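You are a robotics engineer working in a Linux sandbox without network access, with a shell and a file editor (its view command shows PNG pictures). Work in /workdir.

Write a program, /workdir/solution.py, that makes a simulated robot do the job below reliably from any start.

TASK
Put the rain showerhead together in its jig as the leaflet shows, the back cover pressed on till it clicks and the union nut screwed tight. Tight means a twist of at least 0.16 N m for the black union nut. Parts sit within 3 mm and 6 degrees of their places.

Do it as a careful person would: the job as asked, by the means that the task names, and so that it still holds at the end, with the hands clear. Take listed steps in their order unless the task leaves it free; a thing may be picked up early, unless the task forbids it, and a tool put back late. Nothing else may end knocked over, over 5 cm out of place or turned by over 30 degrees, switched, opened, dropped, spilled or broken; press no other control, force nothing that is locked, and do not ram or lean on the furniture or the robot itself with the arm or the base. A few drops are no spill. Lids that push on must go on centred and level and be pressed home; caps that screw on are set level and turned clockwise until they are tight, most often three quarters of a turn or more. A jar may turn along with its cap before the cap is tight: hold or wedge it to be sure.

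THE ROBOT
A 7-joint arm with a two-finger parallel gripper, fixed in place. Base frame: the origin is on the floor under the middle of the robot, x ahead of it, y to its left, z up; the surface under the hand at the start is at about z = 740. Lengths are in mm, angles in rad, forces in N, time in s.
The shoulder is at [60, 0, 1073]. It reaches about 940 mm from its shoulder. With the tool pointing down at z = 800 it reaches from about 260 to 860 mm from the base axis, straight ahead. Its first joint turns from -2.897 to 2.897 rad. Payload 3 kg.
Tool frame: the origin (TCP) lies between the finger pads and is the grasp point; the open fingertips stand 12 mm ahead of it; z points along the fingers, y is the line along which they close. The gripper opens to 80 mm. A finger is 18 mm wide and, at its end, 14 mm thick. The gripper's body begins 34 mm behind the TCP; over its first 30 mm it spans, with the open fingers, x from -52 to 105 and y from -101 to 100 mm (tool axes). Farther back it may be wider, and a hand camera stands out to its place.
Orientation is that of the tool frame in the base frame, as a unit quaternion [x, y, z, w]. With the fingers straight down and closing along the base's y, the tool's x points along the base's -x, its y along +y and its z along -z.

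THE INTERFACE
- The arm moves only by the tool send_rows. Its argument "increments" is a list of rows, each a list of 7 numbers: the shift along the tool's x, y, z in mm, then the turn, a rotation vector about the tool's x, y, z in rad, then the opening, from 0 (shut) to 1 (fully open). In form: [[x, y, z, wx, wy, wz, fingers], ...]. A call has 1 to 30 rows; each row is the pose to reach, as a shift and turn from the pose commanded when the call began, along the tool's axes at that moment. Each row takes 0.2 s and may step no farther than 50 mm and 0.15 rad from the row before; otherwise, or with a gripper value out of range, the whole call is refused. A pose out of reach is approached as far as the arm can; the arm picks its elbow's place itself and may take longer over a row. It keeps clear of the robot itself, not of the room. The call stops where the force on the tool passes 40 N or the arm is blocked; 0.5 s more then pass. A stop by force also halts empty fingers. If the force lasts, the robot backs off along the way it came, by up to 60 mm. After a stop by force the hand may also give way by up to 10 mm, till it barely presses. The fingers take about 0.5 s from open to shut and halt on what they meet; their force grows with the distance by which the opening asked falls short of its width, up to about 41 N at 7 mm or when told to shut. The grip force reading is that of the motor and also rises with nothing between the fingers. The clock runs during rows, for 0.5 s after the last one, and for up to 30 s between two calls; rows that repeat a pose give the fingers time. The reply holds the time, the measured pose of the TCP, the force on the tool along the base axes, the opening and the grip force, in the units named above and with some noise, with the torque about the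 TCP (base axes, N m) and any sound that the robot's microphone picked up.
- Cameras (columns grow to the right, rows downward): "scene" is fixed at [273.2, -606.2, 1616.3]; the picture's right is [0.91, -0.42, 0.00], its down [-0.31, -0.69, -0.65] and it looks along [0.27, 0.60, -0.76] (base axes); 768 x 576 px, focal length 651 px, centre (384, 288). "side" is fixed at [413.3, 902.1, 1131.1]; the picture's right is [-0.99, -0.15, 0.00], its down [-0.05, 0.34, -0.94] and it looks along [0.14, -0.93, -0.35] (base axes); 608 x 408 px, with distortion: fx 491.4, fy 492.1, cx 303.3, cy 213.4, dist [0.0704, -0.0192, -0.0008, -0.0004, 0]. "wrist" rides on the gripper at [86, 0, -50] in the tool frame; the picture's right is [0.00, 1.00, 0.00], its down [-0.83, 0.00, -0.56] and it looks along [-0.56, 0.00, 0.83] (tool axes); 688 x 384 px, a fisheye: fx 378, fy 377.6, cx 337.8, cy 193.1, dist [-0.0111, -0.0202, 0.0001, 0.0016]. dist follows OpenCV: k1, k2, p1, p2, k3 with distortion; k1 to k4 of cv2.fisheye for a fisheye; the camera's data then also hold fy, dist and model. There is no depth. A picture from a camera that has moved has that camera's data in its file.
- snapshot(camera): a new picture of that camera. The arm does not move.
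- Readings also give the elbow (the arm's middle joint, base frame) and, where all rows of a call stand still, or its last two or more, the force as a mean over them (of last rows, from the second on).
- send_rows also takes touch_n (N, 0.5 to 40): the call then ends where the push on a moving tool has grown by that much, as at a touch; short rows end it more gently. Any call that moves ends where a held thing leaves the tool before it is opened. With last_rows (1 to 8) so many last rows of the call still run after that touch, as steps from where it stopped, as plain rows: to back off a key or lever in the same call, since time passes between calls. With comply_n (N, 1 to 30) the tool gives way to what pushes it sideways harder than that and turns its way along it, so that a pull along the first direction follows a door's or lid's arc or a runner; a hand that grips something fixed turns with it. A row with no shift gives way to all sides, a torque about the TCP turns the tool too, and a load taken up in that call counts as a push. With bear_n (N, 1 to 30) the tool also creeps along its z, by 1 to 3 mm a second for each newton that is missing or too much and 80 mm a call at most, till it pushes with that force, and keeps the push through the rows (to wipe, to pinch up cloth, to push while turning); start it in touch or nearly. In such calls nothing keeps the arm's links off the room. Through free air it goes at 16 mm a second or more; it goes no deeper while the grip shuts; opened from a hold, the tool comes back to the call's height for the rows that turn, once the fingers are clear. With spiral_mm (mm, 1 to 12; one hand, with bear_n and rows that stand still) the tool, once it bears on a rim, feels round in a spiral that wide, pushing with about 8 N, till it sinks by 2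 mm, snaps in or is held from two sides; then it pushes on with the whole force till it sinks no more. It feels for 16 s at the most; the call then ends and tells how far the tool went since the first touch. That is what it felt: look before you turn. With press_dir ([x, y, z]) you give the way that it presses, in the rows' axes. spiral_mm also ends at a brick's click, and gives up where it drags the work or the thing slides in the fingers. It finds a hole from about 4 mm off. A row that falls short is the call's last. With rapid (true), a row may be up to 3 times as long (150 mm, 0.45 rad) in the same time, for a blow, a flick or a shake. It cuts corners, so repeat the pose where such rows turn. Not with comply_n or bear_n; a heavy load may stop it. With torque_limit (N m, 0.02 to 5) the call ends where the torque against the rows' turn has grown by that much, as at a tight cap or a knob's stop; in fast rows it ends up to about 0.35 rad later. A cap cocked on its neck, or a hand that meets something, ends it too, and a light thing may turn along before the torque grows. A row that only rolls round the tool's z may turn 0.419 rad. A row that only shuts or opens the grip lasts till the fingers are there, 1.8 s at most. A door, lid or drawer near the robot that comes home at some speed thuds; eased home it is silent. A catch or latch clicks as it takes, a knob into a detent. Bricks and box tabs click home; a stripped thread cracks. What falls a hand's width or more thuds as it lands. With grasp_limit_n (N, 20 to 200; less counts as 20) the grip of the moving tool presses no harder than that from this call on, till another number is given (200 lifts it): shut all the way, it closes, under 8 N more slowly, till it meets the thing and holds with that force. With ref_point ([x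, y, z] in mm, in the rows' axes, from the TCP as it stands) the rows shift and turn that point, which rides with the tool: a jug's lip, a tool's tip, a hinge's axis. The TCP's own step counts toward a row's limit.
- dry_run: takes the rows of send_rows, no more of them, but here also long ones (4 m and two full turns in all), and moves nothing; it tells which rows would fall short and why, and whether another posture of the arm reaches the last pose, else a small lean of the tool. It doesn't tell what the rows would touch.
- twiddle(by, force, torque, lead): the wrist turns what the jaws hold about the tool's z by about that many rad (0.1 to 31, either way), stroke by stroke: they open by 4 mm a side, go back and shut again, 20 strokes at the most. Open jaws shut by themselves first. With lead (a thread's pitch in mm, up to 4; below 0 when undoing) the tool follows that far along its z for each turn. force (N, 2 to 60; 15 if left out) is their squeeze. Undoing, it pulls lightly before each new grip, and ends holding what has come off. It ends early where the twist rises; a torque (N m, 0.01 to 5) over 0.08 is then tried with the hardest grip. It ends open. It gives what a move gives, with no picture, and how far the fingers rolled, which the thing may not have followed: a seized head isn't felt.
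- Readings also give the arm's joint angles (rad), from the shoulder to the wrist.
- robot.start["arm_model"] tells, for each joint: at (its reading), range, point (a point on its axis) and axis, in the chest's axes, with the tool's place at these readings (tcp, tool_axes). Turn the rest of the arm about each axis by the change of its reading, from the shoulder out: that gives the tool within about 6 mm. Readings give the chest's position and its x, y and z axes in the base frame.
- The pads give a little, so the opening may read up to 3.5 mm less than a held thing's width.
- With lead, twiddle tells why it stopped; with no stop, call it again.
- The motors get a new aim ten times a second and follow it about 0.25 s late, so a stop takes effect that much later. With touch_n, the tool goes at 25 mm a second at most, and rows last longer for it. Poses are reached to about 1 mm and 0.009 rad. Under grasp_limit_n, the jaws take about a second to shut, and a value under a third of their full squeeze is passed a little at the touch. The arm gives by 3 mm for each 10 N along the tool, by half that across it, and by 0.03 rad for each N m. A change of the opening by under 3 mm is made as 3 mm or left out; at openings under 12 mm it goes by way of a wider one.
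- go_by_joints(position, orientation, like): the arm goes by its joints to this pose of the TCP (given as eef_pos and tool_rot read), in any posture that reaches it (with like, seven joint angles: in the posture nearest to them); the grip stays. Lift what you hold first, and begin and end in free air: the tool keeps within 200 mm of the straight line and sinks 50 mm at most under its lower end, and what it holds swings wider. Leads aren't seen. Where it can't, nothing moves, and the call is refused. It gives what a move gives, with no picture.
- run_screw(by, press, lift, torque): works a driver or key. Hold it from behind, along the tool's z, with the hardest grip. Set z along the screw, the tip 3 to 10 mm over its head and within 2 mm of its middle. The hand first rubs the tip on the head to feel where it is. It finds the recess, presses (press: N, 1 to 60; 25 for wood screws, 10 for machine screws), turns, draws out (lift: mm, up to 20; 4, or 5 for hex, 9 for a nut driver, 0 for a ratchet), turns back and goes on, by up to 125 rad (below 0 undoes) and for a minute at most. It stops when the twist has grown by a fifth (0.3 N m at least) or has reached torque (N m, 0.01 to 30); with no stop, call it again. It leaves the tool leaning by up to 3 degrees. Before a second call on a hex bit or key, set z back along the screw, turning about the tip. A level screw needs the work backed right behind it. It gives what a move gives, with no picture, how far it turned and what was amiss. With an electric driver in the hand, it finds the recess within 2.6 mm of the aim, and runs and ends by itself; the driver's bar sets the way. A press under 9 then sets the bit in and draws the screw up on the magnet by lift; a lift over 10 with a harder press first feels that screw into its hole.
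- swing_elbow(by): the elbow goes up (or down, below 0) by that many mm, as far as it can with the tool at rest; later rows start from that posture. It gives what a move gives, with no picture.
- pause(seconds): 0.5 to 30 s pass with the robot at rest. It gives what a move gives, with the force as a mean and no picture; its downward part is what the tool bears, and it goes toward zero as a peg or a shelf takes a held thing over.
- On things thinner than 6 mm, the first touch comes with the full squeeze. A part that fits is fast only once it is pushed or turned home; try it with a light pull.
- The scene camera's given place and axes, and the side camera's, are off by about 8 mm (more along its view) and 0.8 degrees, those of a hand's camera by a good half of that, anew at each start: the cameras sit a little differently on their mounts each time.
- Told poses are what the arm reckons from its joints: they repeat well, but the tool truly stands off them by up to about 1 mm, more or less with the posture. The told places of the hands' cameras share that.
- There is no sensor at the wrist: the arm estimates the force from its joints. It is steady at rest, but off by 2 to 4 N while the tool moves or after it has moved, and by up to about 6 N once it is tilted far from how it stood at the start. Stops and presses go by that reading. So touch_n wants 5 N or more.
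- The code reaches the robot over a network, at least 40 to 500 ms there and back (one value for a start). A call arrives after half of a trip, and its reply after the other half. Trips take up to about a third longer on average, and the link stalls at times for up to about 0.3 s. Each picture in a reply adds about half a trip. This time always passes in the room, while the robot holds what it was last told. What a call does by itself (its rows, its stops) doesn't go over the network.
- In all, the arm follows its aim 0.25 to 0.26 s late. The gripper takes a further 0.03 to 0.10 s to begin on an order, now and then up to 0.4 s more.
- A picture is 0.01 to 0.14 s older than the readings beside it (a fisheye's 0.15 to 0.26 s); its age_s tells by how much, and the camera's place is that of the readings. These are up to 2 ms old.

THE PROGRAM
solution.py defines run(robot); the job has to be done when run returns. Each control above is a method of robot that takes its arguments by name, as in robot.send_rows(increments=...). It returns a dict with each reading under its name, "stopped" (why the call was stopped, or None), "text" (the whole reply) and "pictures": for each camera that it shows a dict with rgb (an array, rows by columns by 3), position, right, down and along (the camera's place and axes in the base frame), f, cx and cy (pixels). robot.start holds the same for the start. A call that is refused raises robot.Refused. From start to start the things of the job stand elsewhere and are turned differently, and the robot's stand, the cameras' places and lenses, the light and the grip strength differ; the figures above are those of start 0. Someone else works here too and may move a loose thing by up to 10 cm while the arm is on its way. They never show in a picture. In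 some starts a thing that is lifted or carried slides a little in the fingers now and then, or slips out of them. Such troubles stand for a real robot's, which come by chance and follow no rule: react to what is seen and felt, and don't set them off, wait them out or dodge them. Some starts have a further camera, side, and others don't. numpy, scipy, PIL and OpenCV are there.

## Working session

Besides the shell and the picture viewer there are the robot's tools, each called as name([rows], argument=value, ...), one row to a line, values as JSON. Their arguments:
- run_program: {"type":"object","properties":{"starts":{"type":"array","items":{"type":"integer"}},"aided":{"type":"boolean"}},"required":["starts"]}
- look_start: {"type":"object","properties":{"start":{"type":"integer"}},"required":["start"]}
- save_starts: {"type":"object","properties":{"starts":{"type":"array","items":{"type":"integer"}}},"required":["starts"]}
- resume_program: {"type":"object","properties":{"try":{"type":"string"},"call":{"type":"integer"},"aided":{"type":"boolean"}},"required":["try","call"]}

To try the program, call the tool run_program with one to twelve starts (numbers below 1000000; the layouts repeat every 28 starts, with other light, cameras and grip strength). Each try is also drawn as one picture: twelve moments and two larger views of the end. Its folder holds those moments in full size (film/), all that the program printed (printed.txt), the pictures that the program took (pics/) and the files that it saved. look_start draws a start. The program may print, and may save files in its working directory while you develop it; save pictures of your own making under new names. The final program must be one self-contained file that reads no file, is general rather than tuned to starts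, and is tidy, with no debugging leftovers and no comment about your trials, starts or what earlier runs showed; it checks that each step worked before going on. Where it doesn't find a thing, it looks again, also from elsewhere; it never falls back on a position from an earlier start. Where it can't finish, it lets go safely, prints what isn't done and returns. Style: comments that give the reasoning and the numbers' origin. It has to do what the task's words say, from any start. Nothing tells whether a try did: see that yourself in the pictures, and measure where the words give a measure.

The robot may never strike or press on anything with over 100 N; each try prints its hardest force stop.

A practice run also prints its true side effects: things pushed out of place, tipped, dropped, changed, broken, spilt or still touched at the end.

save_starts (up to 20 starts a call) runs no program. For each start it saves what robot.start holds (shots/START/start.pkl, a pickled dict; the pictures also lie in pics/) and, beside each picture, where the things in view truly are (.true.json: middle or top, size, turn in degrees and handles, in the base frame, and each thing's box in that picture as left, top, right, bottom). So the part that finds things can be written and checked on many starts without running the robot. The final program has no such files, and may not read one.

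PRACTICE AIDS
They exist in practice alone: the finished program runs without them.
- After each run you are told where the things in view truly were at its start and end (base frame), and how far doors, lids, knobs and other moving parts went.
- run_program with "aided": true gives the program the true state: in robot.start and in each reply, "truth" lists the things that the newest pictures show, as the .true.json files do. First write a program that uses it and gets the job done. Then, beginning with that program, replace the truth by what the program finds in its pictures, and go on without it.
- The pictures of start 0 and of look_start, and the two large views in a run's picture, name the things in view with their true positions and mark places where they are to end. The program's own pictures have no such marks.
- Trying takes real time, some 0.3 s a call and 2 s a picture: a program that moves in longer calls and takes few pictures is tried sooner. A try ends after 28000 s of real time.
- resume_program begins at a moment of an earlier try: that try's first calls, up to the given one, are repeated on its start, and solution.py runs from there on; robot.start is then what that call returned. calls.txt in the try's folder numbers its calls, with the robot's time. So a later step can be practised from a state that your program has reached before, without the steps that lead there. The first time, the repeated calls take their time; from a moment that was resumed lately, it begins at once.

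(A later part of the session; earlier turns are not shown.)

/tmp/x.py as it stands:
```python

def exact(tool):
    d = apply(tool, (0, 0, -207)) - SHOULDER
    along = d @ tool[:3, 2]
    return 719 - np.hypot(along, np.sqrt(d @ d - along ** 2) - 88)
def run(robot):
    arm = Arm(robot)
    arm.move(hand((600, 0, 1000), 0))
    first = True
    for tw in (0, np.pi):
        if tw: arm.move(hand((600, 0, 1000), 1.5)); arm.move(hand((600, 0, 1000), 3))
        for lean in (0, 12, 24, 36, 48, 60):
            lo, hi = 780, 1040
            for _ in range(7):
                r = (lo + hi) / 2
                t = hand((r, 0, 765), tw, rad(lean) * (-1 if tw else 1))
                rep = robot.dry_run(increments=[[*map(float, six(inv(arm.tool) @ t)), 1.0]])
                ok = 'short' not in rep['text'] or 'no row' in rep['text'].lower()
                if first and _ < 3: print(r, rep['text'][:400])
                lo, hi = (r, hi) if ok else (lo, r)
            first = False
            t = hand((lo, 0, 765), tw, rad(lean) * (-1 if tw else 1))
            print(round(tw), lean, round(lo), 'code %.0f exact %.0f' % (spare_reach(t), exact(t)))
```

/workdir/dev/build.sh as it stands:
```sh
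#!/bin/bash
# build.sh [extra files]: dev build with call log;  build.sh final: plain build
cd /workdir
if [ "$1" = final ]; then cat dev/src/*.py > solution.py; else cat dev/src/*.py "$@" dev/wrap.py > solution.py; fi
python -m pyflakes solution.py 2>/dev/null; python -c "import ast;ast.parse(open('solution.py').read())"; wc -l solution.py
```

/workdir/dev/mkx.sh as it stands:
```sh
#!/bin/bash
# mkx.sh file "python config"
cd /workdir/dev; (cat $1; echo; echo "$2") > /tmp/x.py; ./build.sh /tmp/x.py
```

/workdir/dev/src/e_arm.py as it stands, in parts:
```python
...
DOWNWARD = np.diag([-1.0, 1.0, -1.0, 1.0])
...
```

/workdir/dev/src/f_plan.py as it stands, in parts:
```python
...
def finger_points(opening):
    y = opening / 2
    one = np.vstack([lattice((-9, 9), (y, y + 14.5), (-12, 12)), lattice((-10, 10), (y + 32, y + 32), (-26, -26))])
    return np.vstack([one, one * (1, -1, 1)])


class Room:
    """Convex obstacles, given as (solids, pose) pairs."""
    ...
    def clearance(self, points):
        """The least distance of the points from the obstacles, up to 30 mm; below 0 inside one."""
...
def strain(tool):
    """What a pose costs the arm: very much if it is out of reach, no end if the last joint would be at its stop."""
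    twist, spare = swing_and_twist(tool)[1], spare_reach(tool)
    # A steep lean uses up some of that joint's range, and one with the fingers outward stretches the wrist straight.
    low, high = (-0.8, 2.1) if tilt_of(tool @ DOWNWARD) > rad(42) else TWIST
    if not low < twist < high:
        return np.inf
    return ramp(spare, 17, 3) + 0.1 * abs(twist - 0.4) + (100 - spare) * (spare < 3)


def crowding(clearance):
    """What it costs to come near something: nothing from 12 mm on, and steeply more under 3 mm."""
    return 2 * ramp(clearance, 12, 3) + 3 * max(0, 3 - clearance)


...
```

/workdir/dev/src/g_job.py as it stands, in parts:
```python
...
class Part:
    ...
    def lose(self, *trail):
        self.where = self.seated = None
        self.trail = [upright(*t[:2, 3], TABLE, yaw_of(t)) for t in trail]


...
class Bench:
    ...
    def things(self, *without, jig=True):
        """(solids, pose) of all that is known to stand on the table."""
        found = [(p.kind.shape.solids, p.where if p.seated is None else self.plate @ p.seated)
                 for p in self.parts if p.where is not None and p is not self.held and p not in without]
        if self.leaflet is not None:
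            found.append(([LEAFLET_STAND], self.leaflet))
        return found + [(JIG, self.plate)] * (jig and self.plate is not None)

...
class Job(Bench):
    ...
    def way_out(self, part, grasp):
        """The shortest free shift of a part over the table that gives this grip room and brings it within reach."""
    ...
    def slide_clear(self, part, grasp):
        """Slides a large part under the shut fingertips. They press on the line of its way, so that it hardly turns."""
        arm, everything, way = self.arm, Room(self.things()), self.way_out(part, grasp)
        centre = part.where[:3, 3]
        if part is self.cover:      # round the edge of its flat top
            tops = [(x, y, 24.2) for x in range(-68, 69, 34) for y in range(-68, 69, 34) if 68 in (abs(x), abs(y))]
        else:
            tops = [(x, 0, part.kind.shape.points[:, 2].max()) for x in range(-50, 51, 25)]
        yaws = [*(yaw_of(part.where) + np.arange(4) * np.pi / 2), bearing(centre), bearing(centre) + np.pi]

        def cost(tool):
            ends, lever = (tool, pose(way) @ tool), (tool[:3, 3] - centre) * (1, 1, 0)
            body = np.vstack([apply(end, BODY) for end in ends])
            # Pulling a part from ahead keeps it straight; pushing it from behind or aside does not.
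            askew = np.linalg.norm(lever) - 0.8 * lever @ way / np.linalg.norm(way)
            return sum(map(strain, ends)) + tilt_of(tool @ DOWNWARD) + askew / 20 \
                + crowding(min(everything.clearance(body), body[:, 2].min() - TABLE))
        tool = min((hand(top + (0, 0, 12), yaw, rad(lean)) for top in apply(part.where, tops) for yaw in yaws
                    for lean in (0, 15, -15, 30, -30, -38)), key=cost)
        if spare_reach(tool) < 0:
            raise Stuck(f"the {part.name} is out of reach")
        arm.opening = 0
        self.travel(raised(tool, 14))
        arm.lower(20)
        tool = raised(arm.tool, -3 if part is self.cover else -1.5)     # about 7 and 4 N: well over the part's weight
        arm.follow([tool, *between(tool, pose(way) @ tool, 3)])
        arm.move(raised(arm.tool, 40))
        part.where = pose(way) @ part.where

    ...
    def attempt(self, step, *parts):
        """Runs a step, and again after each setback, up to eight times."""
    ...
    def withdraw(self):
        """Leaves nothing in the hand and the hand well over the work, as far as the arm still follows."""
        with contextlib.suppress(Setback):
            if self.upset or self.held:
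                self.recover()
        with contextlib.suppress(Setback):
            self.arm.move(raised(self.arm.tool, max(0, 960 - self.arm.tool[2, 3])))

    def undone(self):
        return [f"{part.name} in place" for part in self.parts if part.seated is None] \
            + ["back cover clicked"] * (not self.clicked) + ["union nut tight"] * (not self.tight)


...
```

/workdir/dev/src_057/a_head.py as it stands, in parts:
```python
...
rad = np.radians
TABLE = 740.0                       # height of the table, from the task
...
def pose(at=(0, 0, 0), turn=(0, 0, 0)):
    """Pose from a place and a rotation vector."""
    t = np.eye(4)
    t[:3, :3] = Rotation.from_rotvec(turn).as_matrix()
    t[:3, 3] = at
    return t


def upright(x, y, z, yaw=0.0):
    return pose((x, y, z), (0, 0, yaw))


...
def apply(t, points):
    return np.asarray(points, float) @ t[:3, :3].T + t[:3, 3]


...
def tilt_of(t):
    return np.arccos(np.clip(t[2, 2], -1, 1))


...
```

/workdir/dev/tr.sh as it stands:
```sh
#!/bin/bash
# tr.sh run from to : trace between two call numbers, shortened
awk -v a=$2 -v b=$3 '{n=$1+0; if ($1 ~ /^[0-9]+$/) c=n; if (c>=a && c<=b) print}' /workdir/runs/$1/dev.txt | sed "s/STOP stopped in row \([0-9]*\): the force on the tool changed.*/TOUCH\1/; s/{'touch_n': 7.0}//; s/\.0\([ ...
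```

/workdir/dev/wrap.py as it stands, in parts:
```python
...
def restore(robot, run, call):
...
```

```bash
cd /workdir/dev; grep -n -E "slide_clear|track_down|SETBACK|take back|OUT OF" ../runs/059_start79/dev.txt | cut -c1-120; n=$(grep -E "^[0-9]+ take back cover" ../runs/059_start79/dev.txt | head -1 | cut -d' ' -f1); ./tr.sh 059_start79 $n $((n+36)) 170
```

```text
146:108 track_down spreader
183:134 take back cover
 134 FIT measure_head s=0.80 d=[-0.3 -0.5 0.1 -0.0 -0.0 -0.1] 
 134 FIT inspect s=0.97 d=[-0.1 -0.1 0.5 0.0 -0.2 0.2] est [521,461,774.7] true white [521,460,774] -45.0 0 [769,779]
 seated [-0.1 0.1 19.0 0.0 0.0 -89.8]
134 take back cover
134 plan back cover
 plan: part [845.4 323.0 740.0 0.0 0.0 4.2] grasp [0.0 0.0 44.6 0.0 -24.0 0] twist -0.29 reach 18
 135 t=262 move<travel<look_from n=14 p=[807.4,320.7,870.6] F=[0.3,-1.3,1.4] w=46.9/0.2 
 136 FIT follow_up s=0.88 d=[-1.5 0.4 0.3 0.0 0.0 0.1] est [843.9,323.2,766.3] true shower [845,321,766] 95.0 0 [740,793]
 137 t=264 move<travel<look_from n=7 p=[843.8,322.6,819.7] F=[0.2,0.4,0.6] w=46.9/0.0 
 138 FIT follow_up s=0.74 d=[-0.2 0.1 0.1 0.0 0.0 -0.1] est [843.6,323.3,766.4] true shower [845,321,766] 95.0 0 [740,793]
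 139 t=265 move<settle<take n=2 p=[844.3,322.3,798.6] F=[0.3,-1,0.4] w=46.9/0.0 
 140 t=267 lower<take n=7 p=[844.4,322.3,786] F=[0.1,-0.8,1.6] w=46.9/0.0 
 141 t=269 grip<clasp<take n=4 {'grasp_limit_n': 20} p=[844.3,322.4,785.8] F=[0.3,-0.2,1.6] w=33.7/18.4 
 142 t=271 grip<clasp<take n=4 {'grasp_limit_n': 200} p=[844.2,322.4,785.8] F=[-0.1,-0.8,1.9] w=33.7/43.0 
142 put back cover
 143 t=275 move<travel<put n=20 p=[589.3,431,855.6] F=[-0.1,-0.6,-0.5] w=33.7/42.7 
 144 t=277 move<travel<put n=6 p=[521.9,460.3,834.6] F=[0.9,-0.3,0.2] w=33.7/43.1 
 145 FIT check_grip s=0.83 d=[1.0 0.1 0.4 0.0 -0.0 0.5] est [521.8,461.8,815.8] true shower [522,460,815] 135.0 0 [789,842]
 145 FIT check_grip s=0.94 d=[1.1 0.1 3.2 -0.1 0.4 -0.5] est [522,462,815.6] true shower [522,460,815] 135.0 0 [789,842]
 145 FIT check_grip s=0.83 d=[1.0 0.2 0.4 0.0 -0.0 0.5] est [521.8,461.8,815.8] true shower [522,460,815] 135.0 0 [789,842]
 145 FIT check_grip s=0.84 d=[1.0 0.2 9.4 0.0 -0.0 0.5] est [521.8,461.8,815.8] true shower [522,460,815] 135.0 0 [789,842]
 145 FIT check_grip s=0.83 d=[1.0 0.2 6.4 0.0 -0.0 0.5] est [521.8,461.8,815.8] true shower [522,460,815] 135.0 0 [789,842]
 145 FIT check_grip s=0.55 d=[0.0 -1.4 11.1 -2.6 -0.2 0.8] est [521.3,460.8,811.4] true shower [522,460,815] 135.0 0 [789,842]
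 145 FIT check_grip s=0.93 d=[1.2 0.2 12.2 -0.1 0.4 -0.5] est [522.1,462.1,815.6] true shower [522,460,815] 135.0 0 [789,842]
 145 FIT check_grip s=0.15 d=[0.1 -0.4 8.5 -0.8 -0.3 0.1] est [521.3,460.9,802.9] true shower [522,460,815] 135.0 0 [789,842]
 145 FIT check_grip s=0.43 d=[2.5 1.1 12.7 -4.3 0.5 -0.8] est [521.1,465.1,810.1] true shower [522,460,815] 135.0 0 [789,842]
 146 t=279 move<settle<sink_to n=2 p=[520.5,459,814.2] F=[0.1,-0.6,-0.3] w=33.7/42.2 
 147 t=280 lower<sink_to<put n=5 p=[521.2,459.6,808] F=[-1.1,-0.6,5.6] w=33.7/42.8 
 148 t=282 grip<let_go<put n=4 p=[521.2,459.4,808] F=[0.2,-0.5,0.9] w=42.6/0.1 
 149 t=284 move<let_go<put n=5 p=[520.9,459.8,865.4] F=[-0.8,-0.3,1] w=42.6/0.1 
149 inspect back cover
 150 t=286 move<travel<look_from n=9 p=[507.2,445.3,877.9] F=[-0.2,0.4,0.6] w=42.6/0.0 
 151 FIT measure_head s=0.00 d=[0.0 0.0 0.0 0.0 0.0 0] 
 151 FIT inspect s=0.80 d=[0.1 -0.1 1.3 0.1 -0.0 0.3] est [521.1,461.2,788.9] true shower [522,459,789] 135.0 0 [762,815]
 seated [0.0 0.0 11.5 -0.0 -0.0 -90]
 152 t=288 move<travel<press_cover n=6 p=[521.7,460.2,839.4] F=[1,-0.4,-0.4] w=42.6/0.1 
 153 t=290 grip<press_cover n=4 p=[521.6,460.3,839.3] F=[0.8,-0.5,-0.3] w=0.0/30.5 
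 154 t=291 move<settle<press_cover n=2 p=[521.1,460.1,832.7] F=[0.4,0.2,-0.8] w=0.0/30.1 
 155 t=292 lower<press_cover n=5 p=[520.8,460.4,827.7] F=[0.7,-0.7,-0.3] w=0.0/30.3 TOUCH5
 156 t=293 press<press_cover n=3 p=[520.6,460.4,827.6] F=[1.3,-0.6,2.9] w=0.0/29.7 
 157 t=294 press<press_cover n=3 p=[520.6,460.2,827.6] F=[0.7,0.2,4.5] w=0.0/30.2 
 158 t=296 press<press_cover n=3 p=[520.7,460.4,827.6] F=[0.9,-1,6.3] w=0.0/30.1 
 159 t=297 press<press_cover n=3 p=[520.9,460.4,827.5] F=[-0.5,-0.7,10.2] w=0.0/30.1 
 160 t=298 press<press_cover n=3 p=[520.8,460.3,827.5] F=[0.7,-0.3,11.7] w=0.0/30.2 
 161 t=299 press<press_cover n=3 p=[520.8,460.3,827.4] F=[-0.1,-0.8,15.4] w=0.0/29.9 
 162 t=300 press<press_cover n=3 p=[520.6,460.2,827.4] F=[1,-0.4,16.7] w=0.0/29.9 
 163 t=301 press<press_cover n=3 p=[520.4,460,826.3] F=[0.4,-0.7,19.4] w=0.0/29.8 snap 
 164 t=303 press<press_cover n=3 p=[520.4,460.1,826.3] F=[0.6,-0.7,20.7] w=0.0/30.4 
 165 t=304 press<press_cover n=3 p=[520.4,460.1,826.3] F=[1.9,-0.5,23.9] w=0.0/30.1 
 166 t=305 press<press_cover n=5 p=[520.4,460,827.1] F=[0.5,0,-0.8] w=0.0/30.1 
 167 t=306 move<press_cover n=2 p=[520.6,460.1,857.3] F=[-0.3,0.4,0.6] w=0.0/29.7 
167 take flow limiter
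167 plan flow limiter
 plan: part [785.2 139.3 740.0 0.0 0.0 30] grasp [0.0 0.0 17.0 0.0 0.0 0] twist 0.35 reach 59
 168 t=310 move<travel<look_from n=16 p=[786.2,138.5,850.9] F=[1.7,0.4,0.8] w=32.0/0.1 
 169 FIT follow_up s=0.91 d=[1.5 -0.9 -0.3 -0.0 -0.0 0] est [787,139.3,745.7] true green [788,138,746] 61.0 0 [740,752]
 170 t=312 move<travel<look_from n=7 p=[786.7,138.1,791.8] F=[0.9,-0.5,0.6] w=32.0/0.1 
```

```bash
cd /workdir/dev && sed -i 's/return ramp(spare, 17, 3) + /return ramp(spare, 20, 6) + /' src/f_plan.py && cat > x8.py <<'E'

def run(robot):
    job = restore(robot, RUN, CALL); arm = job.arm
    PREP(job)
    try:
        for part in PARTS(job):
            job.attempt(job.install, part); job.attempt(job.press_cover)
    except Stuck as reason:
        print(f"Stopping: {reason}.")
    job.withdraw()
    print(job.undone())
PREP = lambda j: None
PARTS = lambda j: [j.cover]
def push_out(j, part, d, angle=0):
    """test only: shove a part outward with the slide routine, then forget where it is"""
    way = upright(0, 0, 0, np.arctan2(part.where[1, 3], part.where[0, 3] - 60) + rad(angle))[:3, 0] * d
    j.way_out = lambda *a: way
    j.slide_clear(part, None); del j.way_out
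    part.lose(pose(-way) @ part.where)
E
./mkx.sh x8.py 'RUN="059_start79"; CALL=134'
```

```text
1722 solution.py
```

resume_program(try="057_start79", call=123, aided=true)

```text
start 79: the program ran to its end; ended at 343 s after 52 calls; force stops 0; side effects: none; picture: runs/060_start79/film.png
truly, at the start (base frame, mm): grey nozzle strip middle [261.0, 458.0, 747.0], turned -42.0 degrees; blue nozzle strip middle [405.0, 648.0, 747.0], turned -64.0 degrees; blue nozzle strip middle [298.0, 575.0, 747.0], turned -43.0 degrees; grey nozzle strip middle [281.0, 838.0, 747.0], turned 12.0 degrees; white water spreader middle [162.0, 646.0, 745.0], turned -31.0 degrees; green flow limiter middle [788.0, 138.0, 746.0], turned 61.0 degrees; red strainer washer middle [391.0, 380.0, 745.0], turned 47.0 degrees; chrome ball joint middle [658.0, 239.0, 762.0], turned -103.0 degrees; shower back cover middle [845.0, 321.0, 766.0], turned 95.0 degrees; black union nut middle [659.0, 50.0, 754.0], turned -95.0 degrees; shower face plate middle [521.0, 459.0, 764.0], turned -45.0 degrees
truly, at the end (base frame, mm): grey nozzle strip middle [566.0, 504.0, 761.0], turned -45.0 degrees; blue nozzle strip middle [504.0, 442.0, 761.0], turned -45.0 degrees; blue nozzle strip middle [538.0, 476.0, 761.0], turned -45.0 degrees; grey nozzle strip middle [477.0, 415.0, 761.0], turned 135.0 degrees; white water spreader middle [521.0, 459.0, 774.0], turned -45.0 degrees; green flow limiter middle [788.0, 138.0, 746.0], turned 61.0 degrees; red strainer washer middle [391.0, 380.0, 745.0], turned 47.0 degrees; chrome ball joint middle [658.0, 239.0, 762.0], turned -103.0 degrees; shower back cover middle [521.0, 459.0, 788.0], turned 135.0 degrees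; black union nut middle [659.0, 50.0, 754.0], turned -95.0 degrees; shower face plate middle [521.0, 459.0, 764.0], turned -45.0 degrees; showerhead leaflet middle [642.0, 679.0, 873.0], turned -35.0 degrees
['flow limiter in place', 'strainer washer in place', 'ball joint in place', 'union nut in place', 'union nut tight']
```

```bash
cd /workdir/dev; ./tr.sh 060_start79 0 28 170 | grep -v check_grip
```

```text
0 take back cover
0 plan back cover
 plan: part [845.4 323.0 740.0 0.0 0.0 4.2] grasp [0.0 0.0 44.6 0.0 -24.0 0] twist -0.29 reach 18
 1 t=258 move<travel<look_from n=8 p=[807.2,319.5,871.3] F=[-0.2,-0.5,1.3] w=46.9/0.1 
 2 FIT follow_up s=0.11 d=[1.3 -4.0 0.0 0.0 -0.0 -0.7] est [847,319.1,766] true shower [900,299,767] 95.0 0 [740,793]
2 track_down back cover
 3 t=262 move<travel<look_from n=20 p=[803.9,325.7,899.4] F=[0.3,-1,0.6] w=79.9/0.0 
 4 t=265 move<travel<look_from n=11 p=[805,327.8,970.7] F=[0,-1.3,0.3] w=79.9/0.0 
5 clues back cover
 -> ['[931.3 285.4 740.0 0.0 0.0 6]']
5 examine back cover
 6 t=268 move<travel<look_from n=10 p=[890.4,272.3,860.7] F=[-1.1,-1.5,0.7] w=79.9/0.0 
 8 t=273 move<travel<look_from n=20 p=[875.8,267.5,861.4] F=[1.2,-1.3,1] w=79.9/0.0 
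 9 t=276 move<travel<look_from n=10 p=[870.4,265.7,848.5] F=[0.2,-0.1,0.8] w=79.9/0.1 
 -> True ('[931.8 286.4 740.0 0.0 0.0 4.1]','proper') [([933,285,767],94,0)] best [0.86,0.86,0.86,0.28]
10 plan back cover
 plan: part [931.8 286.4 740.0 -0.0 -0.0 -175.9] grasp [0.0 0.0 45.0 -4.7 35.8 14.5] twist 3.18 reach -26
10 slide_clear back cover
 11 t=281 move<travel<slide_clear n=8 p=[864.1,280.5,790.5] F=[-0.6,-1.7,0.2] w=0.0/34.1 
 12 t=284 lower<slide_clear<approach n=10 p=[864.9,280.3,778.4] F=[-0.6,-1.3,1.3] w=0.0/33.8 TOUCH10
 13 t=288 slide_clear<approach<take n=18 p=[815.6,277,778.3] F=[1.6,-2.1,5.3] w=0.0/34.1 
 14 t=289 move<slide_clear<approach n=2 p=[814.6,276.8,815.2] F=[0.6,-1.1,0.7] w=0.0/33.7 
14 plan back cover
 plan: part [882.0 282.8 740.0 0.0 0.0 4.1] grasp [0.0 0.0 44.9 0.0 -30.0 0] twist -0.24 reach 10
 15 t=292 move<travel<look_from n=8 p=[835.3,279.2,866.8] F=[0.5,-0.9,0.5] w=46.5/0.0 
 16 FIT follow_up s=0.83 d=[0.8 1.0 0.4 0.0 0.0 0.3] est [882.7,283.9,766.4] true shower [883,282,767] 95.0 0 [740,793]
 17 t=294 move<travel<look_from n=8 p=[883.6,282.1,820.1] F=[-0.6,-1.1,1] w=46.5/0.0 
 18 FIT follow_up s=0.67 d=[0.5 0.3 0.3 0.0 0.0 -0.1] est [883.2,284.3,766.7] true shower [883,282,767] 95.0 0 [740,793]
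 19 t=296 move<settle<take n=2 p=[883.4,283.9,800] F=[0,-1.1,0.6] w=46.5/0.1 
 20 t=296 move<settle<take n=2 p=[883.1,283.6,799] F=[0.1,-0.8,1.5] w=46.5/0.2 
 21 t=298 lower<take n=7 p=[883.3,283.6,785] F=[1.1,-0.9,1.7] w=46.5/0.1 
 22 t=301 grip<clasp<take n=4 {'grasp_limit_n': 20} p=[883.6,282.8,785.7] F=[0.6,-1.5,0.1] w=33.7/18.1 
 23 t=302 grip<clasp<take n=4 {'grasp_limit_n': 200} p=[883.6,282.8,785.7] F=[0,-1,0.4] w=33.7/43.0 
23 put back cover
 24 t=307 move<travel<put n=20 p=[627.2,408.4,846.4] F=[0.1,-1.2,-1.4] w=33.7/42.8 
 25 t=309 move<travel<put n=8 p=[521.1,459.8,835.6] F=[0.5,-0.3,-1.8] w=33.7/42.7 
 27 t=310 move<settle<sink_to n=2 p=[521.5,460.4,813.8] F=[0.6,-0.2,-1.7] w=33.7/43.2 
 28 t=311 move<settle<sink_to n=2 p=[519.9,459.5,813.6] F=[0.5,-0.1,-0.8] w=33.7/42.9 
```

```bash
cd /workdir/dev; grep -E "^[0-9]+ take" ../runs/059_start79/dev.txt | head -3; ./mkx.sh x8.py 'RUN="060_start79"; CALL=10
def PREP(j):
    j.cover.where = upright(931.8, 286.4, 740, rad(4.1)); push_out(j, j.cover, 44, 8)'
```

```text
27 take grey strip 4
49 take blue strip 3
67 take blue strip 2
1724 solution.py
```

resume_program(try="057_start79", call=133, aided=true)

```text
start 79: the program ran to its end; ended at 381 s after 53 calls; force stops 0; side effects: none; picture: runs/061_start79/film.png
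truly, at the start (base frame, mm): grey nozzle strip middle [261.0, 458.0, 747.0], turned -42.0 degrees; blue nozzle strip middle [405.0, 648.0, 747.0], turned -64.0 degrees; blue nozzle strip middle [298.0, 575.0, 747.0], turned -43.0 degrees; grey nozzle strip middle [281.0, 838.0, 747.0], turned 12.0 degrees; white water spreader middle [162.0, 646.0, 745.0], turned -31.0 degrees; green flow limiter middle [788.0, 138.0, 746.0], turned 61.0 degrees; red strainer washer middle [391.0, 380.0, 745.0], turned 47.0 degrees; chrome ball joint middle [658.0, 239.0, 762.0], turned -103.0 degrees; shower back cover middle [845.0, 321.0, 766.0], turned 95.0 degrees; black union nut middle [659.0, 50.0, 754.0], turned -95.0 degrees; shower face plate middle [521.0, 459.0, 764.0], turned -45.0 degrees
truly, at the end (base frame, mm): grey nozzle strip middle [566.0, 504.0, 761.0], turned -45.0 degrees; blue nozzle strip middle [504.0, 442.0, 761.0], turned -45.0 degrees; blue nozzle strip middle [538.0, 476.0, 761.0], turned -45.0 degrees; grey nozzle strip middle [477.0, 415.0, 761.0], turned 135.0 degrees; white water spreader middle [521.0, 459.0, 774.0], turned -45.0 degrees; green flow limiter middle [788.0, 138.0, 746.0], turned 61.0 degrees; red strainer washer middle [391.0, 380.0, 745.0], turned 47.0 degrees; chrome ball joint middle [658.0, 239.0, 762.0], turned -103.0 degrees; shower back cover middle [521.0, 459.0, 788.0], turned 135.0 degrees; black union nut middle [659.0, 50.0, 754.0], turned -95.0 degrees; shower face plate middle [521.0, 459.0, 764.0], turned -45.0 degrees; showerhead leaflet middle [642.0, 679.0, 873.0], turned -35.0 degrees
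['flow limiter in place', 'strainer washer in place', 'ball joint in place', 'union nut in place', 'union nut tight']
```

```bash
cd /workdir/dev; ./tr.sh 061_start79 0 27 150 | grep -v -E "check_grip|settle|clasp"; ./mkx.sh x8.py 'RUN="059_start79"; CALL=27
PARTS = lambda j: [j.strips[3]]
def PREP(j):
    push_out(j, j.strips[3], 24, 0)'
```

```text
0 slide_clear back cover
 1 t=280 move<travel<slide_clear n=20 p=[868.6,252.3,848.4] F=[1.4,-0.6,-0.2] w=0.0/33.7 
 2 t=283 move<travel<slide_clear n=11 p=[867.3,247.3,789.5] F=[-0.1,-0.1,0.2] w=0.0/34.5 
 3 t=286 lower<slide_clear<push_out n=10 p=[867.4,247.5,778.8] F=[0.2,-1,0.9] w=0.0/33.9 TOUCH10
 4 t=289 slide_clear<push_out<PREP n=16 p=[906.5,266.5,778.6] F=[-0.4,-0.9,5.5] w=0.0/33.3 
 5 t=290 move<slide_clear<push_out n=2 p=[906.2,267,815.5] F=[-0.2,-0.2,0.5] w=0.0/34.3 
5 take back cover
5 track_down back cover
 6 t=293 move<travel<look_from n=9 p=[892.8,273.1,970.1] F=[0,0,-0.1] w=79.9/0.0 
7 clues back cover
 -> ['[969.1 308.5 740.0 0.0 0.0 6]']
7 examine back cover
 8 t=295 move<travel<look_from n=7 p=[910.2,287.6,860.2] F=[-0.1,-0.4,1] w=79.9/0.1 
 10 t=300 move<travel<look_from n=20 p=[888.2,281.9,860.2] F=[0.2,-1.1,0.1] w=79.9/0.0 
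 11 t=303 move<travel<look_from n=10 p=[879.6,279.1,848.9] F=[0.3,-0.7,0.9] w=79.9/0.0 
 -> True ('[969.0 308.3 740.0 0.0 0.0 7.1]','proper') [([970,307,767],97,0)] best [0.85,0.85,0.85,0.27]
12 plan back cover
 plan: part [969.0 308.3 740.0 -0.0 -0.0 -172.9] grasp [0.0 0.0 45.0 -4.7 35.8 14.5] twist 3.22 reach -67
12 slide_clear back cover
 13 t=311 move<travel<slide_clear n=20 p=[898.3,269.7,849.3] F=[0.7,-0.6,0.2] w=0.0/23.8 
 14 t=314 move<travel<slide_clear n=11 p=[905.9,264.5,789.8] F=[-0.7,-1.2,1] w=0.0/23.2 
 15 t=316 lower<slide_clear<approach n=10 p=[906.8,264.7,778.4] F=[-0.2,-0.9,2.1] w=0.0/23.6 TOUCH10
 16 t=321 slide_clear<approach<take n=20 p=[851.7,257.8,778.3] F=[0,1.2,4.1] w=0.0/22.9 
 17 t=324 slide_clear<approach<take n=12 p=[816.8,254.1,778.5] F=[2.3,0,8.6] w=0.0/23.4 
 18 t=325 move<slide_clear<approach n=2 p=[815.1,254.1,812.9] F=[1,-0.6,1.1] w=0.0/23.6 
18 plan back cover
 plan: part [878.5 297.1 740.0 0.0 0.0 7.1] grasp [0.0 0.0 44.9 0.0 -30.0 0] twist -0.20 reach 10
 19 t=330 move<travel<look_from n=20 p=[826.8,277.4,866.8] F=[-0.1,-0.7,-0.8] w=46.9/0.1 
 20 t=333 move<travel<look_from n=11 p=[831.9,290.8,867.8] F=[0.7,-1.1,0.8] w=46.9/0.1 
 21 FIT follow_up s=0.85 d=[3.7 -2.3 0.5 0.0 0.0 -3.2] est [882.5,295.3,766.5] true shower [883,293,767] 94.0 0 [740,793]
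 22 t=336 move<travel<look_from n=8 p=[882.1,294.1,820.1] F=[-0.4,-0.6,1.4] w=46.9/0.0 
 23 FIT follow_up s=0.67 d=[0.1 -0.2 0.1 0.0 0.0 -0.1] est [882.6,295.1,766.5] true shower [883,293,767] 94.0 0 [740,793]
 25 t=339 lower<take n=7 p=[883,294.3,786] F=[0.8,-2,0.8] w=46.9/0.2 
27 put back cover
1725 solution.py
```

resume_program(try="059_start79", call=27, aided=true)

```text
start 79: the program ran to its end; ended at 176 s after 52 calls; force stops 0; side effects: none; picture: runs/062_start79/film.png
truly, at the start (base frame, mm): grey nozzle strip middle [261.0, 458.0, 747.0], turned -42.0 degrees; blue nozzle strip middle [405.0, 648.0, 747.0], turned -64.0 degrees; blue nozzle strip middle [298.0, 575.0, 747.0], turned -43.0 degrees; grey nozzle strip middle [281.0, 838.0, 747.0], turned 12.0 degrees; white water spreader middle [162.0, 646.0, 745.0], turned -31.0 degrees; green flow limiter middle [788.0, 138.0, 746.0], turned 61.0 degrees; red strainer washer middle [391.0, 380.0, 745.0], turned 47.0 degrees; chrome ball joint middle [658.0, 239.0, 762.0], turned -103.0 degrees; shower back cover middle [845.0, 321.0, 766.0], turned 95.0 degrees; black union nut middle [659.0, 50.0, 754.0], turned -95.0 degrees; shower face plate middle [521.0, 459.0, 764.0], turned -45.0 degrees
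truly, at the end (base frame, mm): grey nozzle strip middle [261.0, 458.0, 747.0], turned -42.0 degrees; blue nozzle strip middle [405.0, 648.0, 747.0], turned -64.0 degrees; blue nozzle strip middle [298.0, 575.0, 747.0], turned -43.0 degrees; grey nozzle strip middle [476.0, 415.0, 761.0], turned 135.0 degrees; white water spreader middle [162.0, 646.0, 745.0], turned -31.0 degrees; green flow limiter middle [788.0, 138.0, 746.0], turned 61.0 degrees; red strainer washer middle [391.0, 380.0, 745.0], turned 47.0 degrees; chrome ball joint middle [658.0, 239.0, 762.0], turned -103.0 degrees; shower back cover middle [845.0, 321.0, 766.0], turned 95.0 degrees; black union nut middle [659.0, 50.0, 754.0], turned -95.0 degrees; shower face plate middle [521.0, 459.0, 764.0], turned -45.0 degrees; showerhead leaflet middle [642.0, 679.0, 873.0], turned -35.0 degrees
['grey strip 1 in place', 'blue strip 2 in place', 'blue strip 3 in place', 'spreader in place', 'back cover in place', 'flow limiter in place', 'strainer washer in place', 'ball joint in place', 'union nut in place', 'back cover clicked', 'union nut tight']
```

```bash
cd /workdir/dev; ./tr.sh 062_start79 0 52 150 | grep -v -E "check_grip|settle|clasp|measure_head"
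```

```text
0 slide_clear grey strip 4
 1 t=55 move<travel<slide_clear n=20 p=[489.1,379.5,900] F=[0.1,-1.4,-0.3] w=0.0/23.2 
 2 t=59 move<travel<slide_clear n=20 p=[287.1,772.8,901.3] F=[0.2,0.6,-0.1] w=0.0/24.0 
 3 t=62 move<travel<slide_clear n=8 p=[255.8,832.1,781.1] F=[-0.1,0.2,0.4] w=0.0/23.4 
 4 t=64 lower<slide_clear<push_out n=10 p=[255.2,831.6,770.1] F=[0.3,-0.2,1.5] w=0.0/23.7 TOUCH9
 5 t=66 slide_clear<push_out<PREP n=9 p=[261.3,854.8,769.7] F=[-1.8,-2.5,4] w=0.0/23.7 
 6 t=67 move<slide_clear<push_out n=2 p=[261.5,854.7,809] F=[-0.3,-0.1,1.4] w=0.0/23.8 
6 take grey strip 4
6 track_down grey strip 4
 7 t=70 move<travel<look_from n=13 p=[248.4,809.3,969.3] F=[0.5,-1,1.3] w=79.9/0.1 
8 clues grey strip 4
 -> ['[286.2 859.2 740.0 0.0 0.0 12]']
8 examine grey strip 4
 9 t=74 move<travel<look_from n=11 p=[272.6,818.4,860.8] F=[-0.2,-0.9,-0.2] w=79.9/0.0 
 11 t=79 move<travel<look_from n=20 p=[294.2,800,860.3] F=[1.6,0.5,1.2] w=79.9/0.1 
 12 t=81 move<travel<look_from n=7 p=[299.5,795.1,849.9] F=[-0.3,-0.2,0.5] w=79.9/0.0 
 -> True ('[285.0 857.3 740.0 0.0 0.0 12.8]','proper') [([261,458,747],-42,0),([286,857,747],13,0)] best [0.88,0.88,0.88,0.88]
13 plan grey strip 4
 plan: part [285.0 857.3 740.0 -0.0 -0.0 -167.2] grasp [44.0 0.0 25.0 -13.5 35.8 4.4] twist 2.15 reach 1
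13 slide_clear grey strip 4
 14 t=94 move<travel<slide_clear n=20 p=[247.4,835.7,849.3] F=[0.3,-1.4,0.3] w=0.0/33.8 
 15 t=97 move<travel<slide_clear n=8 p=[236.6,846.1,782.2] F=[0.8,-0.8,1.1] w=0.0/34.0 
 16 t=99 lower<slide_clear<approach n=10 p=[237.2,846.3,770.1] F=[0.8,-1.9,2.6] w=0.0/33.9 TOUCH10
 17 t=102 slide_clear<approach<take n=9 p=[220.9,830.3,769.6] F=[1.8,1.1,4.7] w=0.0/34.5 
 18 t=103 move<slide_clear<approach n=2 p=[219.4,830.3,808.3] F=[-0.8,0.2,0.5] w=0.0/34.0 
18 plan grey strip 4
 plan: part [267.4 841.0 740.0 0.0 0.0 12.8] grasp [-44.0 0.0 24.5 9.9 -23.9 2.1] twist -1.05 reach 5
 19 t=111 move<travel<look_from n=20 p=[205,817.6,850.4] F=[-0.2,0,0.6] w=18.2/0.0 
 20 t=115 move<travel<look_from n=19 p=[191.5,805.9,850.1] F=[1.4,-0.9,1.6] w=18.2/0.0 
 21 FIT follow_up s=0.87 d=[2.9 2.7 0.1 0.0 -0.0 1.2] est [269.6,844.3,747.6] true grey [270,843,747] 14.0 0 [740,755]
 22 t=118 move<travel<look_from n=8 p=[227.2,832.9,799.7] F=[0.1,0.3,0] w=18.2/0.0 
 23 FIT follow_up s=0.77 d=[-0.5 -0.6 -0.6 0.0 0.0 -0.1] est [269.2,843.6,747] true grey [270,843,747] 14.0 0 [740,755]
 26 t=122 lower<take n=7 p=[227,832,764.4] F=[0.9,-0.6,1] w=18.2/0.0 
28 put grey strip 4
 29 t=130 move<travel<put n=20 p=[328.2,670.3,803.4] F=[-0.3,-0.5,0.4] w=8.2/43.9 
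 30 t=134 move<travel<put n=20 p=[508,384,807] F=[1.4,1.4,1.1] w=8.2/43.5 
 31 t=135 move<travel<put n=1 p=[507.4,385,806.5] F=[0.9,1.6,0.8] w=8.2/43.4 
 36 t=140 lower<sink_to<put n=6 p=[505.9,386.2,782.1] F=[0.4,0.7,1.5] w=8.2/44.1 TOUCH5
 37 t=143 sink_to<put n=10 {'bear_n': 6,'press_dir': [0.42253675992842926,0.028148459131755704,0.9059085774832321]} p=[505.8,386.1,782] F=[-0.8,-0.3,6
 38 t=160 sink_to<put n=2 {'bear_n': 6,'press_dir': [0.4214101955690985,0.030275994704897974,0.9063646127332217],'spiral_mm': 4} p=[504.3,383.1,779.9]
 39 t=160 sink_to<put n=2 p=[504.5,383.3,779.8] F=[3.9,0.6,6.9] w=8.2/44.4 
 40 t=161 move<put n=2 p=[502,382.4,801.6] F=[0.3,0.4,-1.1] w=8.2/44.2 
 44 t=166 lower<sink_to<put n=6 p=[507,384.8,778.6] F=[-1.3,-1.9,4] w=8.2/44.3 
 48 t=170 grip<let_go<put n=4 p=[506.9,384.8,782.2] F=[0.4,-1,-0.4] w=13.2/0.0 
 49 t=172 move<let_go<put n=5 p=[506.9,384.8,841.7] F=[0.6,0.4,0.5] w=13.2/0.0 
49 inspect grey strip 4
 50 t=174 move<travel<look_from n=9 p=[535.7,446.7,871.6] F=[-0.3,-1.4,0.1] w=13.2/0.1 
 51 FIT inspect s=0.83 d=[0.2 -0.1 0.5 0.4 -0.2 -0] est [475.7,416.8,762.1] true grey [476,415,761] 135.0 0 [754,769]
 seated [0.2 62.9 4.0 0.0 0.0 -0]
 52 t=176 move<withdraw n=4 p=[535.6,446.5,959.2] F=[2,0.2,0.7] w=13.2/0.1 
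```

```bash
cd /workdir/dev && python - <<'E'
def sub(f,a,b):
    s=open(f).read(); assert s.count(a)==1,(f,a,s.count(a)); open(f,'w').write(s.replace(a,b))
sub('src/g_job.py','''        arm, everything, way = self.arm, Room(self.things()), self.way_out(part, grasp)
        centre = part.where[:3, 3]
''','''        arm, centre, way = self.arm, part.where[:3, 3], self.way_out(part, grasp)
        everything, others, fingers = Room(self.things()), Room(self.things(part)), finger_points(0)
''')
sub('src/g_job.py','''            return sum(map(strain, ends)) + tilt_of(tool @ DOWNWARD) + askew / 20 \\
                + crowding(min(everything.clearance(body), body[:, 2].min() - TABLE))
''','''            room = min(everything.clearance(body), body[:, 2].min() - TABLE, others.clearance(apply(tool, fingers)) + 9)
            return sum(map(strain, ends)) + tilt_of(tool @ DOWNWARD) + askew / 20 + crowding(room)
''')
E
grep -E "^[0-9]+ (take|slide)" ../runs/055_start57/dev.txt | sed -n 5,8p;  grep -E "^[0-9]+ (take|slide)" ../runs/055_start61/dev.txt | sed -n 1,4p
./mkx.sh x8.py 'RUN="055_start57"; CALL=118
PARTS = lambda j: [j.spreader]'
```

```text
100 take grey strip 4
118 take spreader
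118 slide_clear spreader
139 take back cover
27 take grey strip 4
48 take blue strip 3
52 slide_clear blue strip 3
73 take grey strip 1
1723 solution.py
```

resume_program(try="055_start57", call=118, aided=true)

```text
start 57: the program ran to its end; ended at 287 s after 24 calls; force stops 0; side effects: none; picture: runs/063_start57/film.png
truly, at the start (base frame, mm): grey nozzle strip middle [470.0, 409.0, 747.0], turned 67.0 degrees; blue nozzle strip middle [653.0, 433.0, 747.0], turned -92.0 degrees; blue nozzle strip middle [572.0, 418.0, 747.0], turned -97.0 degrees; grey nozzle strip middle [731.0, 403.0, 747.0], turned 80.0 degrees; white water spreader middle [630.0, 592.0, 745.0], turned 59.0 degrees; green flow limiter middle [652.0, 15.0, 746.0], turned 162.0 degrees; red strainer washer middle [588.0, 39.0, 745.0], turned -140.0 degrees; chrome ball joint middle [578.0, -14.0, 762.0], turned 90.0 degrees; shower back cover middle [850.0, -47.0, 766.0], turned -78.0 degrees; black union nut middle [470.0, 198.0, 754.0], turned -174.0 degrees; shower face plate middle [643.0, 206.0, 764.0], turned -90.0 degrees
truly, at the end (base frame, mm): grey nozzle strip middle [581.0, 207.0, 761.0], turned 90.0 degrees; blue nozzle strip middle [620.0, 206.0, 761.0], turned -90.0 degrees; blue nozzle strip middle [668.0, 206.0, 761.0], turned -90.0 degrees; grey nozzle strip middle [707.0, 207.0, 761.0], turned 90.0 degrees; white water spreader middle [644.0, 207.0, 774.0], turned 90.0 degrees; green flow limiter middle [652.0, 15.0, 746.0], turned 162.0 degrees; red strainer washer middle [588.0, 39.0, 745.0], turned -140.0 degrees; chrome ball joint middle [578.0, -14.0, 762.0], turned 90.0 degrees; shower back cover middle [850.0, -47.0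, 766.0], turned -78.0 degrees; black union nut middle [470.0, 198.0, 754.0], turned -174.0 degrees; shower face plate middle [643.0, 206.0, 764.0], turned -90.0 degrees; showerhead leaflet middle [903.0, 351.0, 873.0], turned -92.0 degrees
['back cover in place', 'flow limiter in place', 'strainer washer in place', 'ball joint in place', 'union nut in place', 'back cover clicked', 'union nut tight']
```

```bash
cd /workdir/dev; ./tr.sh 063_start57 0 9 150 | grep -v -E "check_grip|settle|clasp|measure_head"; ./mkx.sh x8.py 'RUN="055_start61"; CALL=48
PARTS = lambda j: [j.strips[2]]'
```

```text
0 take spreader
0 plan spreader
 plan: part [629.4 593.0 740.0 0.0 0.0 -31.2] grasp [-42.0 0.0 16.7 0.0 -18.0 0] twist -1.35 reach -9
0 slide_clear spreader
 1 t=246 move<travel<slide_clear n=18 p=[629.7,592.9,774.1] F=[-0.4,-0.3,0.3] w=0.0/28.4 
 2 t=249 lower<slide_clear<approach n=10 p=[630.3,592.8,765.2] F=[-0.7,-2,2.3] w=0.0/28.6 TOUCH8
 3 t=252 slide_clear<approach<take n=12 p=[601.2,576.9,765.1] F=[1.9,0.6,1.9] w=0.0/29.1 
 4 t=253 move<slide_clear<approach n=2 p=[600.8,577.1,803.7] F=[-1.7,-0.6,0.4] w=0.0/28.3 
4 plan spreader
 plan: part [600.7 577.2 740.0 0.0 0.0 -31.2] grasp [-42.0 0.0 14.5 0.0 0.0 0] twist -1.36 reach 15
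 5 t=258 move<travel<look_from n=20 p=[564.2,598.3,849] F=[1.4,0.1,0.9] w=34.9/0.1 
 6 FIT follow_up s=1.00 d=[0.6 -0.5 0.6 0.0 -0.0 0] est [601,576.4,745.7] true white [601,577,745] 59.0 0 [740,750]
 7 t=260 move<travel<look_from n=7 p=[565.5,597.2,790] F=[1.2,-0.4,1.9] w=34.9/0.0 
 8 FIT follow_up s=1.00 d=[-0.0 0.3 0.0 -0.0 -0.0 -0] est [601.1,576.7,745.8] true white [601,577,745] 59.0 0 [740,750]
1723 solution.py
```

resume_program(try="055_start61", call=48, aided=true)

```text
start 61: the program ran to its end; ended at 184 s after 34 calls; force stops 0; side effects: none; picture: runs/064_start61/film.png
truly, at the start (base frame, mm): grey nozzle strip middle [313.0, 597.0, 747.0], turned -127.0 degrees; blue nozzle strip middle [241.0, 436.0, 747.0], turned 48.0 degrees; blue nozzle strip middle [431.0, 610.0, 747.0], turned 45.0 degrees; grey nozzle strip middle [362.0, 723.0, 747.0], turned -50.0 degrees; white water spreader middle [201.0, 705.0, 745.0], turned 33.0 degrees; green flow limiter middle [358.0, 431.0, 746.0], turned -140.0 degrees; red strainer washer middle [478.0, 229.0, 745.0], turned -43.0 degrees; chrome ball joint middle [696.0, 138.0, 762.0], turned -153.0 degrees; shower back cover middle [713.0, 299.0, 766.0], turned 45.0 degrees; black union nut middle [677.0, 495.0, 754.0], turned -14.0 degrees; shower face plate middle [486.0, 494.0, 764.0], turned -45.0 degrees
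truly, at the end (base frame, mm): grey nozzle strip middle [313.0, 597.0, 747.0], turned -127.0 degrees; blue nozzle strip middle [241.0, 436.0, 747.0], turned 48.0 degrees; blue nozzle strip middle [469.0, 478.0, 761.0], turned -45.0 degrees; grey nozzle strip middle [442.0, 450.0, 761.0], turned -45.0 degrees; white water spreader middle [201.0, 705.0, 745.0], turned 33.0 degrees; green flow limiter middle [358.0, 431.0, 746.0], turned -140.0 degrees; red strainer washer middle [478.0, 229.0, 745.0], turned -43.0 degrees; chrome ball joint middle [696.0, 138.0, 762.0], turned -153.0 degrees; shower back cover middle [713.0, 299.0, 766.0], turned 45.0 degrees; black union nut middle [677.0, 495.0, 754.0], turned -14.0 degrees; shower face plate middle [486.0, 495.0, 764.0], turned -45.0 degrees; showerhead leaflet middle [642.0, 766.0, 873.0], turned -39.0 degrees
['grey strip 1 in place', 'blue strip 2 in place', 'spreader in place', 'back cover in place', 'flow limiter in place', 'strainer washer in place', 'ball joint in place', 'union nut in place', 'back cover clicked', 'union nut tight']
```

```bash
cd /workdir/dev; ./tr.sh 064_start61 0 20 150 | grep -v -E "check_grip|settle|clasp|measure_head"; ./build.sh
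```

```text
0 take blue strip 3
0 plan blue strip 3
 plan: part [430.4 609.9 740.0 0.0 0.0 45.2] grasp [-22.0 0.0 20.4 -5.0 0.0 0] twist -0.17 reach 101
 1 t=125 move<travel<look_from n=19 p=[410.1,599.9,855] F=[0.1,0.3,-1.2] w=17.8/0.0 
 2 FIT follow_up s=0.81 d=[0.9 0.5 -0.0 0.0 0.0 0] est [430.6,610.9,747.5] true blue [431,610,747] 45.0 0 [740,755]
 3 t=127 move<travel<look_from n=7 p=[415.5,594.7,795] F=[1.1,0.8,-1.1] w=17.8/0.0 
 4 FIT follow_up s=0.88 d=[0.2 -0.0 0.5 0.0 0.0 0] est [430.8,611.1,747.9] true blue [431,610,747] 45.0 0 [740,755]
4 slide_clear blue strip 3
 5 t=130 move<travel<slide_clear n=7 p=[431.9,610.7,781.5] F=[1.4,0.3,-0.1] w=0.0/25.8 
 6 t=133 lower<slide_clear<approach n=10 p=[431.9,611.2,767.8] F=[2.4,0.8,0.1] w=0.0/25.7 TOUCH10
 7 t=135 slide_clear<approach<take n=9 p=[416.6,626.6,767.5] F=[4.6,-2.5,3.5] w=0.0/26.0 
 8 t=136 move<slide_clear<approach n=2 p=[414.3,627.7,805.7] F=[1.6,0.4,-1] w=0.0/25.3 
8 plan blue strip 3
 plan: part [413.8 628.0 740.4 0.0 0.0 45.2] grasp [-22.0 0.0 19.8 0.0 0.0 0] twist -0.20 reach 98
 9 t=138 move<travel<look_from n=8 p=[399.2,611.9,855.8] F=[0.6,-0.1,-1.4] w=17.9/0.0 
 10 FIT follow_up s=0.36 d=[0.8 -1.8 0.1 -0.0 0.0 0.7] est [415.7,627.3,748] true blue [422,619,747] 46.0 0 [740,755]
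10 track_down blue strip 3
 11 t=142 move<travel<look_from n=14 p=[414.1,607.6,972.9] F=[0.1,0.8,0.3] w=79.8/0.1 
12 clues blue strip 3
 -> ['[422.9 620.4 740.0 0.0 0.0 48]']
12 examine blue strip 3
 13 t=147 move<travel<look_from n=16 p=[387.7,644.3,859.9] F=[-1.8,1.8,0] w=79.8/0.0 
 15 t=150 move<travel<look_from n=11 p=[453.5,599.1,863.3] F=[2.9,1.9,-1.2] w=79.8/0.1 
 -> True ('[421.8 619.9 740.0 0.0 0.0 46]','proper') [([241,436,747],48,0),([422,619,747],46,0)] best [0.85,0.85,0.85,0.85]
16 plan blue strip 3
 plan: part [421.8 619.9 740.0 -0.0 -0.0 -134] grasp [-22.0 0.0 20.4 -5.0 0.0 0] twist 2.98 reach 63
 17 t=159 move<travel<look_from n=17 p=[444.2,629.4,855] F=[1,-0.5,-1.4] w=17.9/0.1 
 18 FIT follow_up s=0.70 d=[0.1 0.3 0.1 -0.0 0.0 -0] est [421.9,619.6,747.6] true blue [422,619,747] 46.0 0 [740,755]
 19 t=161 move<travel<look_from n=7 p=[437.5,635,795.3] F=[1.2,-0.2,-1.3] w=17.9/0.1 
 20 FIT follow_up s=0.87 d=[-0.2 -0.2 0.5 0.0 0.0 -0.1] est [421.9,619.9,748.1] true blue [422,619,747] 46.0 0 [740,755]
1701 solution.py
```

```bash
cd /workdir/dev; ./build.sh final; cp ../solution.py final_065.py; awk 'length>130 {print FNR": "length}' ../solution.py; diff final_056.py final_065.py | grep '^>' | cut -c3-
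```

```text
1597 solution.py
    """How far the forearm's end is inside its reach, which by the arm's model is 230 to 719 mm from the shoulder.

    It lies 207 mm behind the TCP and 88 mm beside the tool's axis, on the shoulder's side."""
    x, y, z = apply(inv(tool), SHOULDER)
    span = np.hypot(z + 207, np.hypot(x, y) - 88)
    return ramp(spare, 20, 6) + 0.1 * abs(twist - 0.4) + (100 - spare) * (spare < 3)
        tool = min((looking_at(point, distance, ahead + rad(turn), rad(lean + more))
                    for more in (0, 15) for turn in range(-90, 181, 30)), key=cost)
        # What lies beyond reach still shows from a little nearer to the base.
        for _ in range(20):
            if spare_reach(tool) < 3 and np.hypot(*tool[:2, 3]) > 600:
                tool = pose((-10 * np.cos(ahead), -10 * np.sin(ahead), 0)) @ tool
        return self.look_from(tool)
    def way_out(self, part, grasp):
        """The shortest free shift of a part over the table that gives this grip room and brings it within reach."""
        room, others = self.room_for(part), Room(self.things(part))

        def merit(way):
            length = np.linalg.norm(way)
            swept = np.vstack([outline + way * d / length for d in np.arange(length, 10, -18)])     # no part is thinner
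            return min(room(pose(way) @ tool), spare_reach(pose(way) @ tool) - 8, others.clearance(swept) + 3, 10)
        return max((upright(0, 0, 0, yaw_of(part.where) + a)[:3, 0] * (d + max(0, -spare_reach(tool)))
                    for d in (12, 24, 40) for a in rad(np.arange(0, 360, 30))), key=merit)

    def slide_clear(self, part, grasp):
        """Slides a large part under the shut fingertips. They press on the line of its way, so that it hardly turns."""
        arm, centre, way = self.arm, part.where[:3, 3], self.way_out(part, grasp)
        everything, others, fingers = Room(self.things()), Room(self.things(part)), finger_points(0)
        if part is self.cover:      # round the edge of its flat top
            tops = [(x, y, 24.2) for x in range(-68, 69, 34) for y in range(-68, 69, 34) if 68 in (abs(x), abs(y))]
        else:
            tops = [(x, 0, part.kind.shape.points[:, 2].max()) for x in range(-50, 51, 25)]
        yaws = [*(yaw_of(part.where) + np.arange(4) * np.pi / 2), bearing(centre), bearing(centre) + np.pi]

        def cost(tool):
            ends, lever = (tool, pose(way) @ tool), (tool[:3, 3] - centre) * (1, 1, 0)
            body = np.vstack([apply(end, BODY) for end in ends])
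            # Pulling a part from ahead keeps it straight; pushing it from behind or aside does not.
            askew = np.linalg.norm(lever) - 0.8 * lever @ way / np.linalg.norm(way)
            room = min(everything.clearance(body), body[:, 2].min() - TABLE, others.clearance(apply(tool, fingers)) + 9)
            return sum(map(strain, ends)) + tilt_of(tool @ DOWNWARD) + askew / 20 + crowding(room)
        tool = min((hand(top + (0, 0, 12), yaw, rad(lean)) for top in apply(part.where, tops) for yaw in yaws
                    for lean in (0, 15, -15, 30, -30, -38)), key=cost)
        if spare_reach(tool) < 0:
            raise Stuck(f"the {part.name} is out of reach")
        self.travel(raised(tool, 14))
        arm.lower(20)
        tool = raised(arm.tool, -3 if part is self.cover else -1.5)     # about 7 and 4 N: well over the part's weight
        arm.follow([tool, *between(tool, pose(way) @ tool, 3)])
        part.where = pose(way) @ part.where
            if spare_reach(tool) > 0 and not self.follow_up(part, self.look_from(tool), doubt):
            slides = part.proper not in TIPPED and part.where[2, 3] < TABLE + 3 and attempt < 5
            if spare_reach(part.where @ grasp) < 3:
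```

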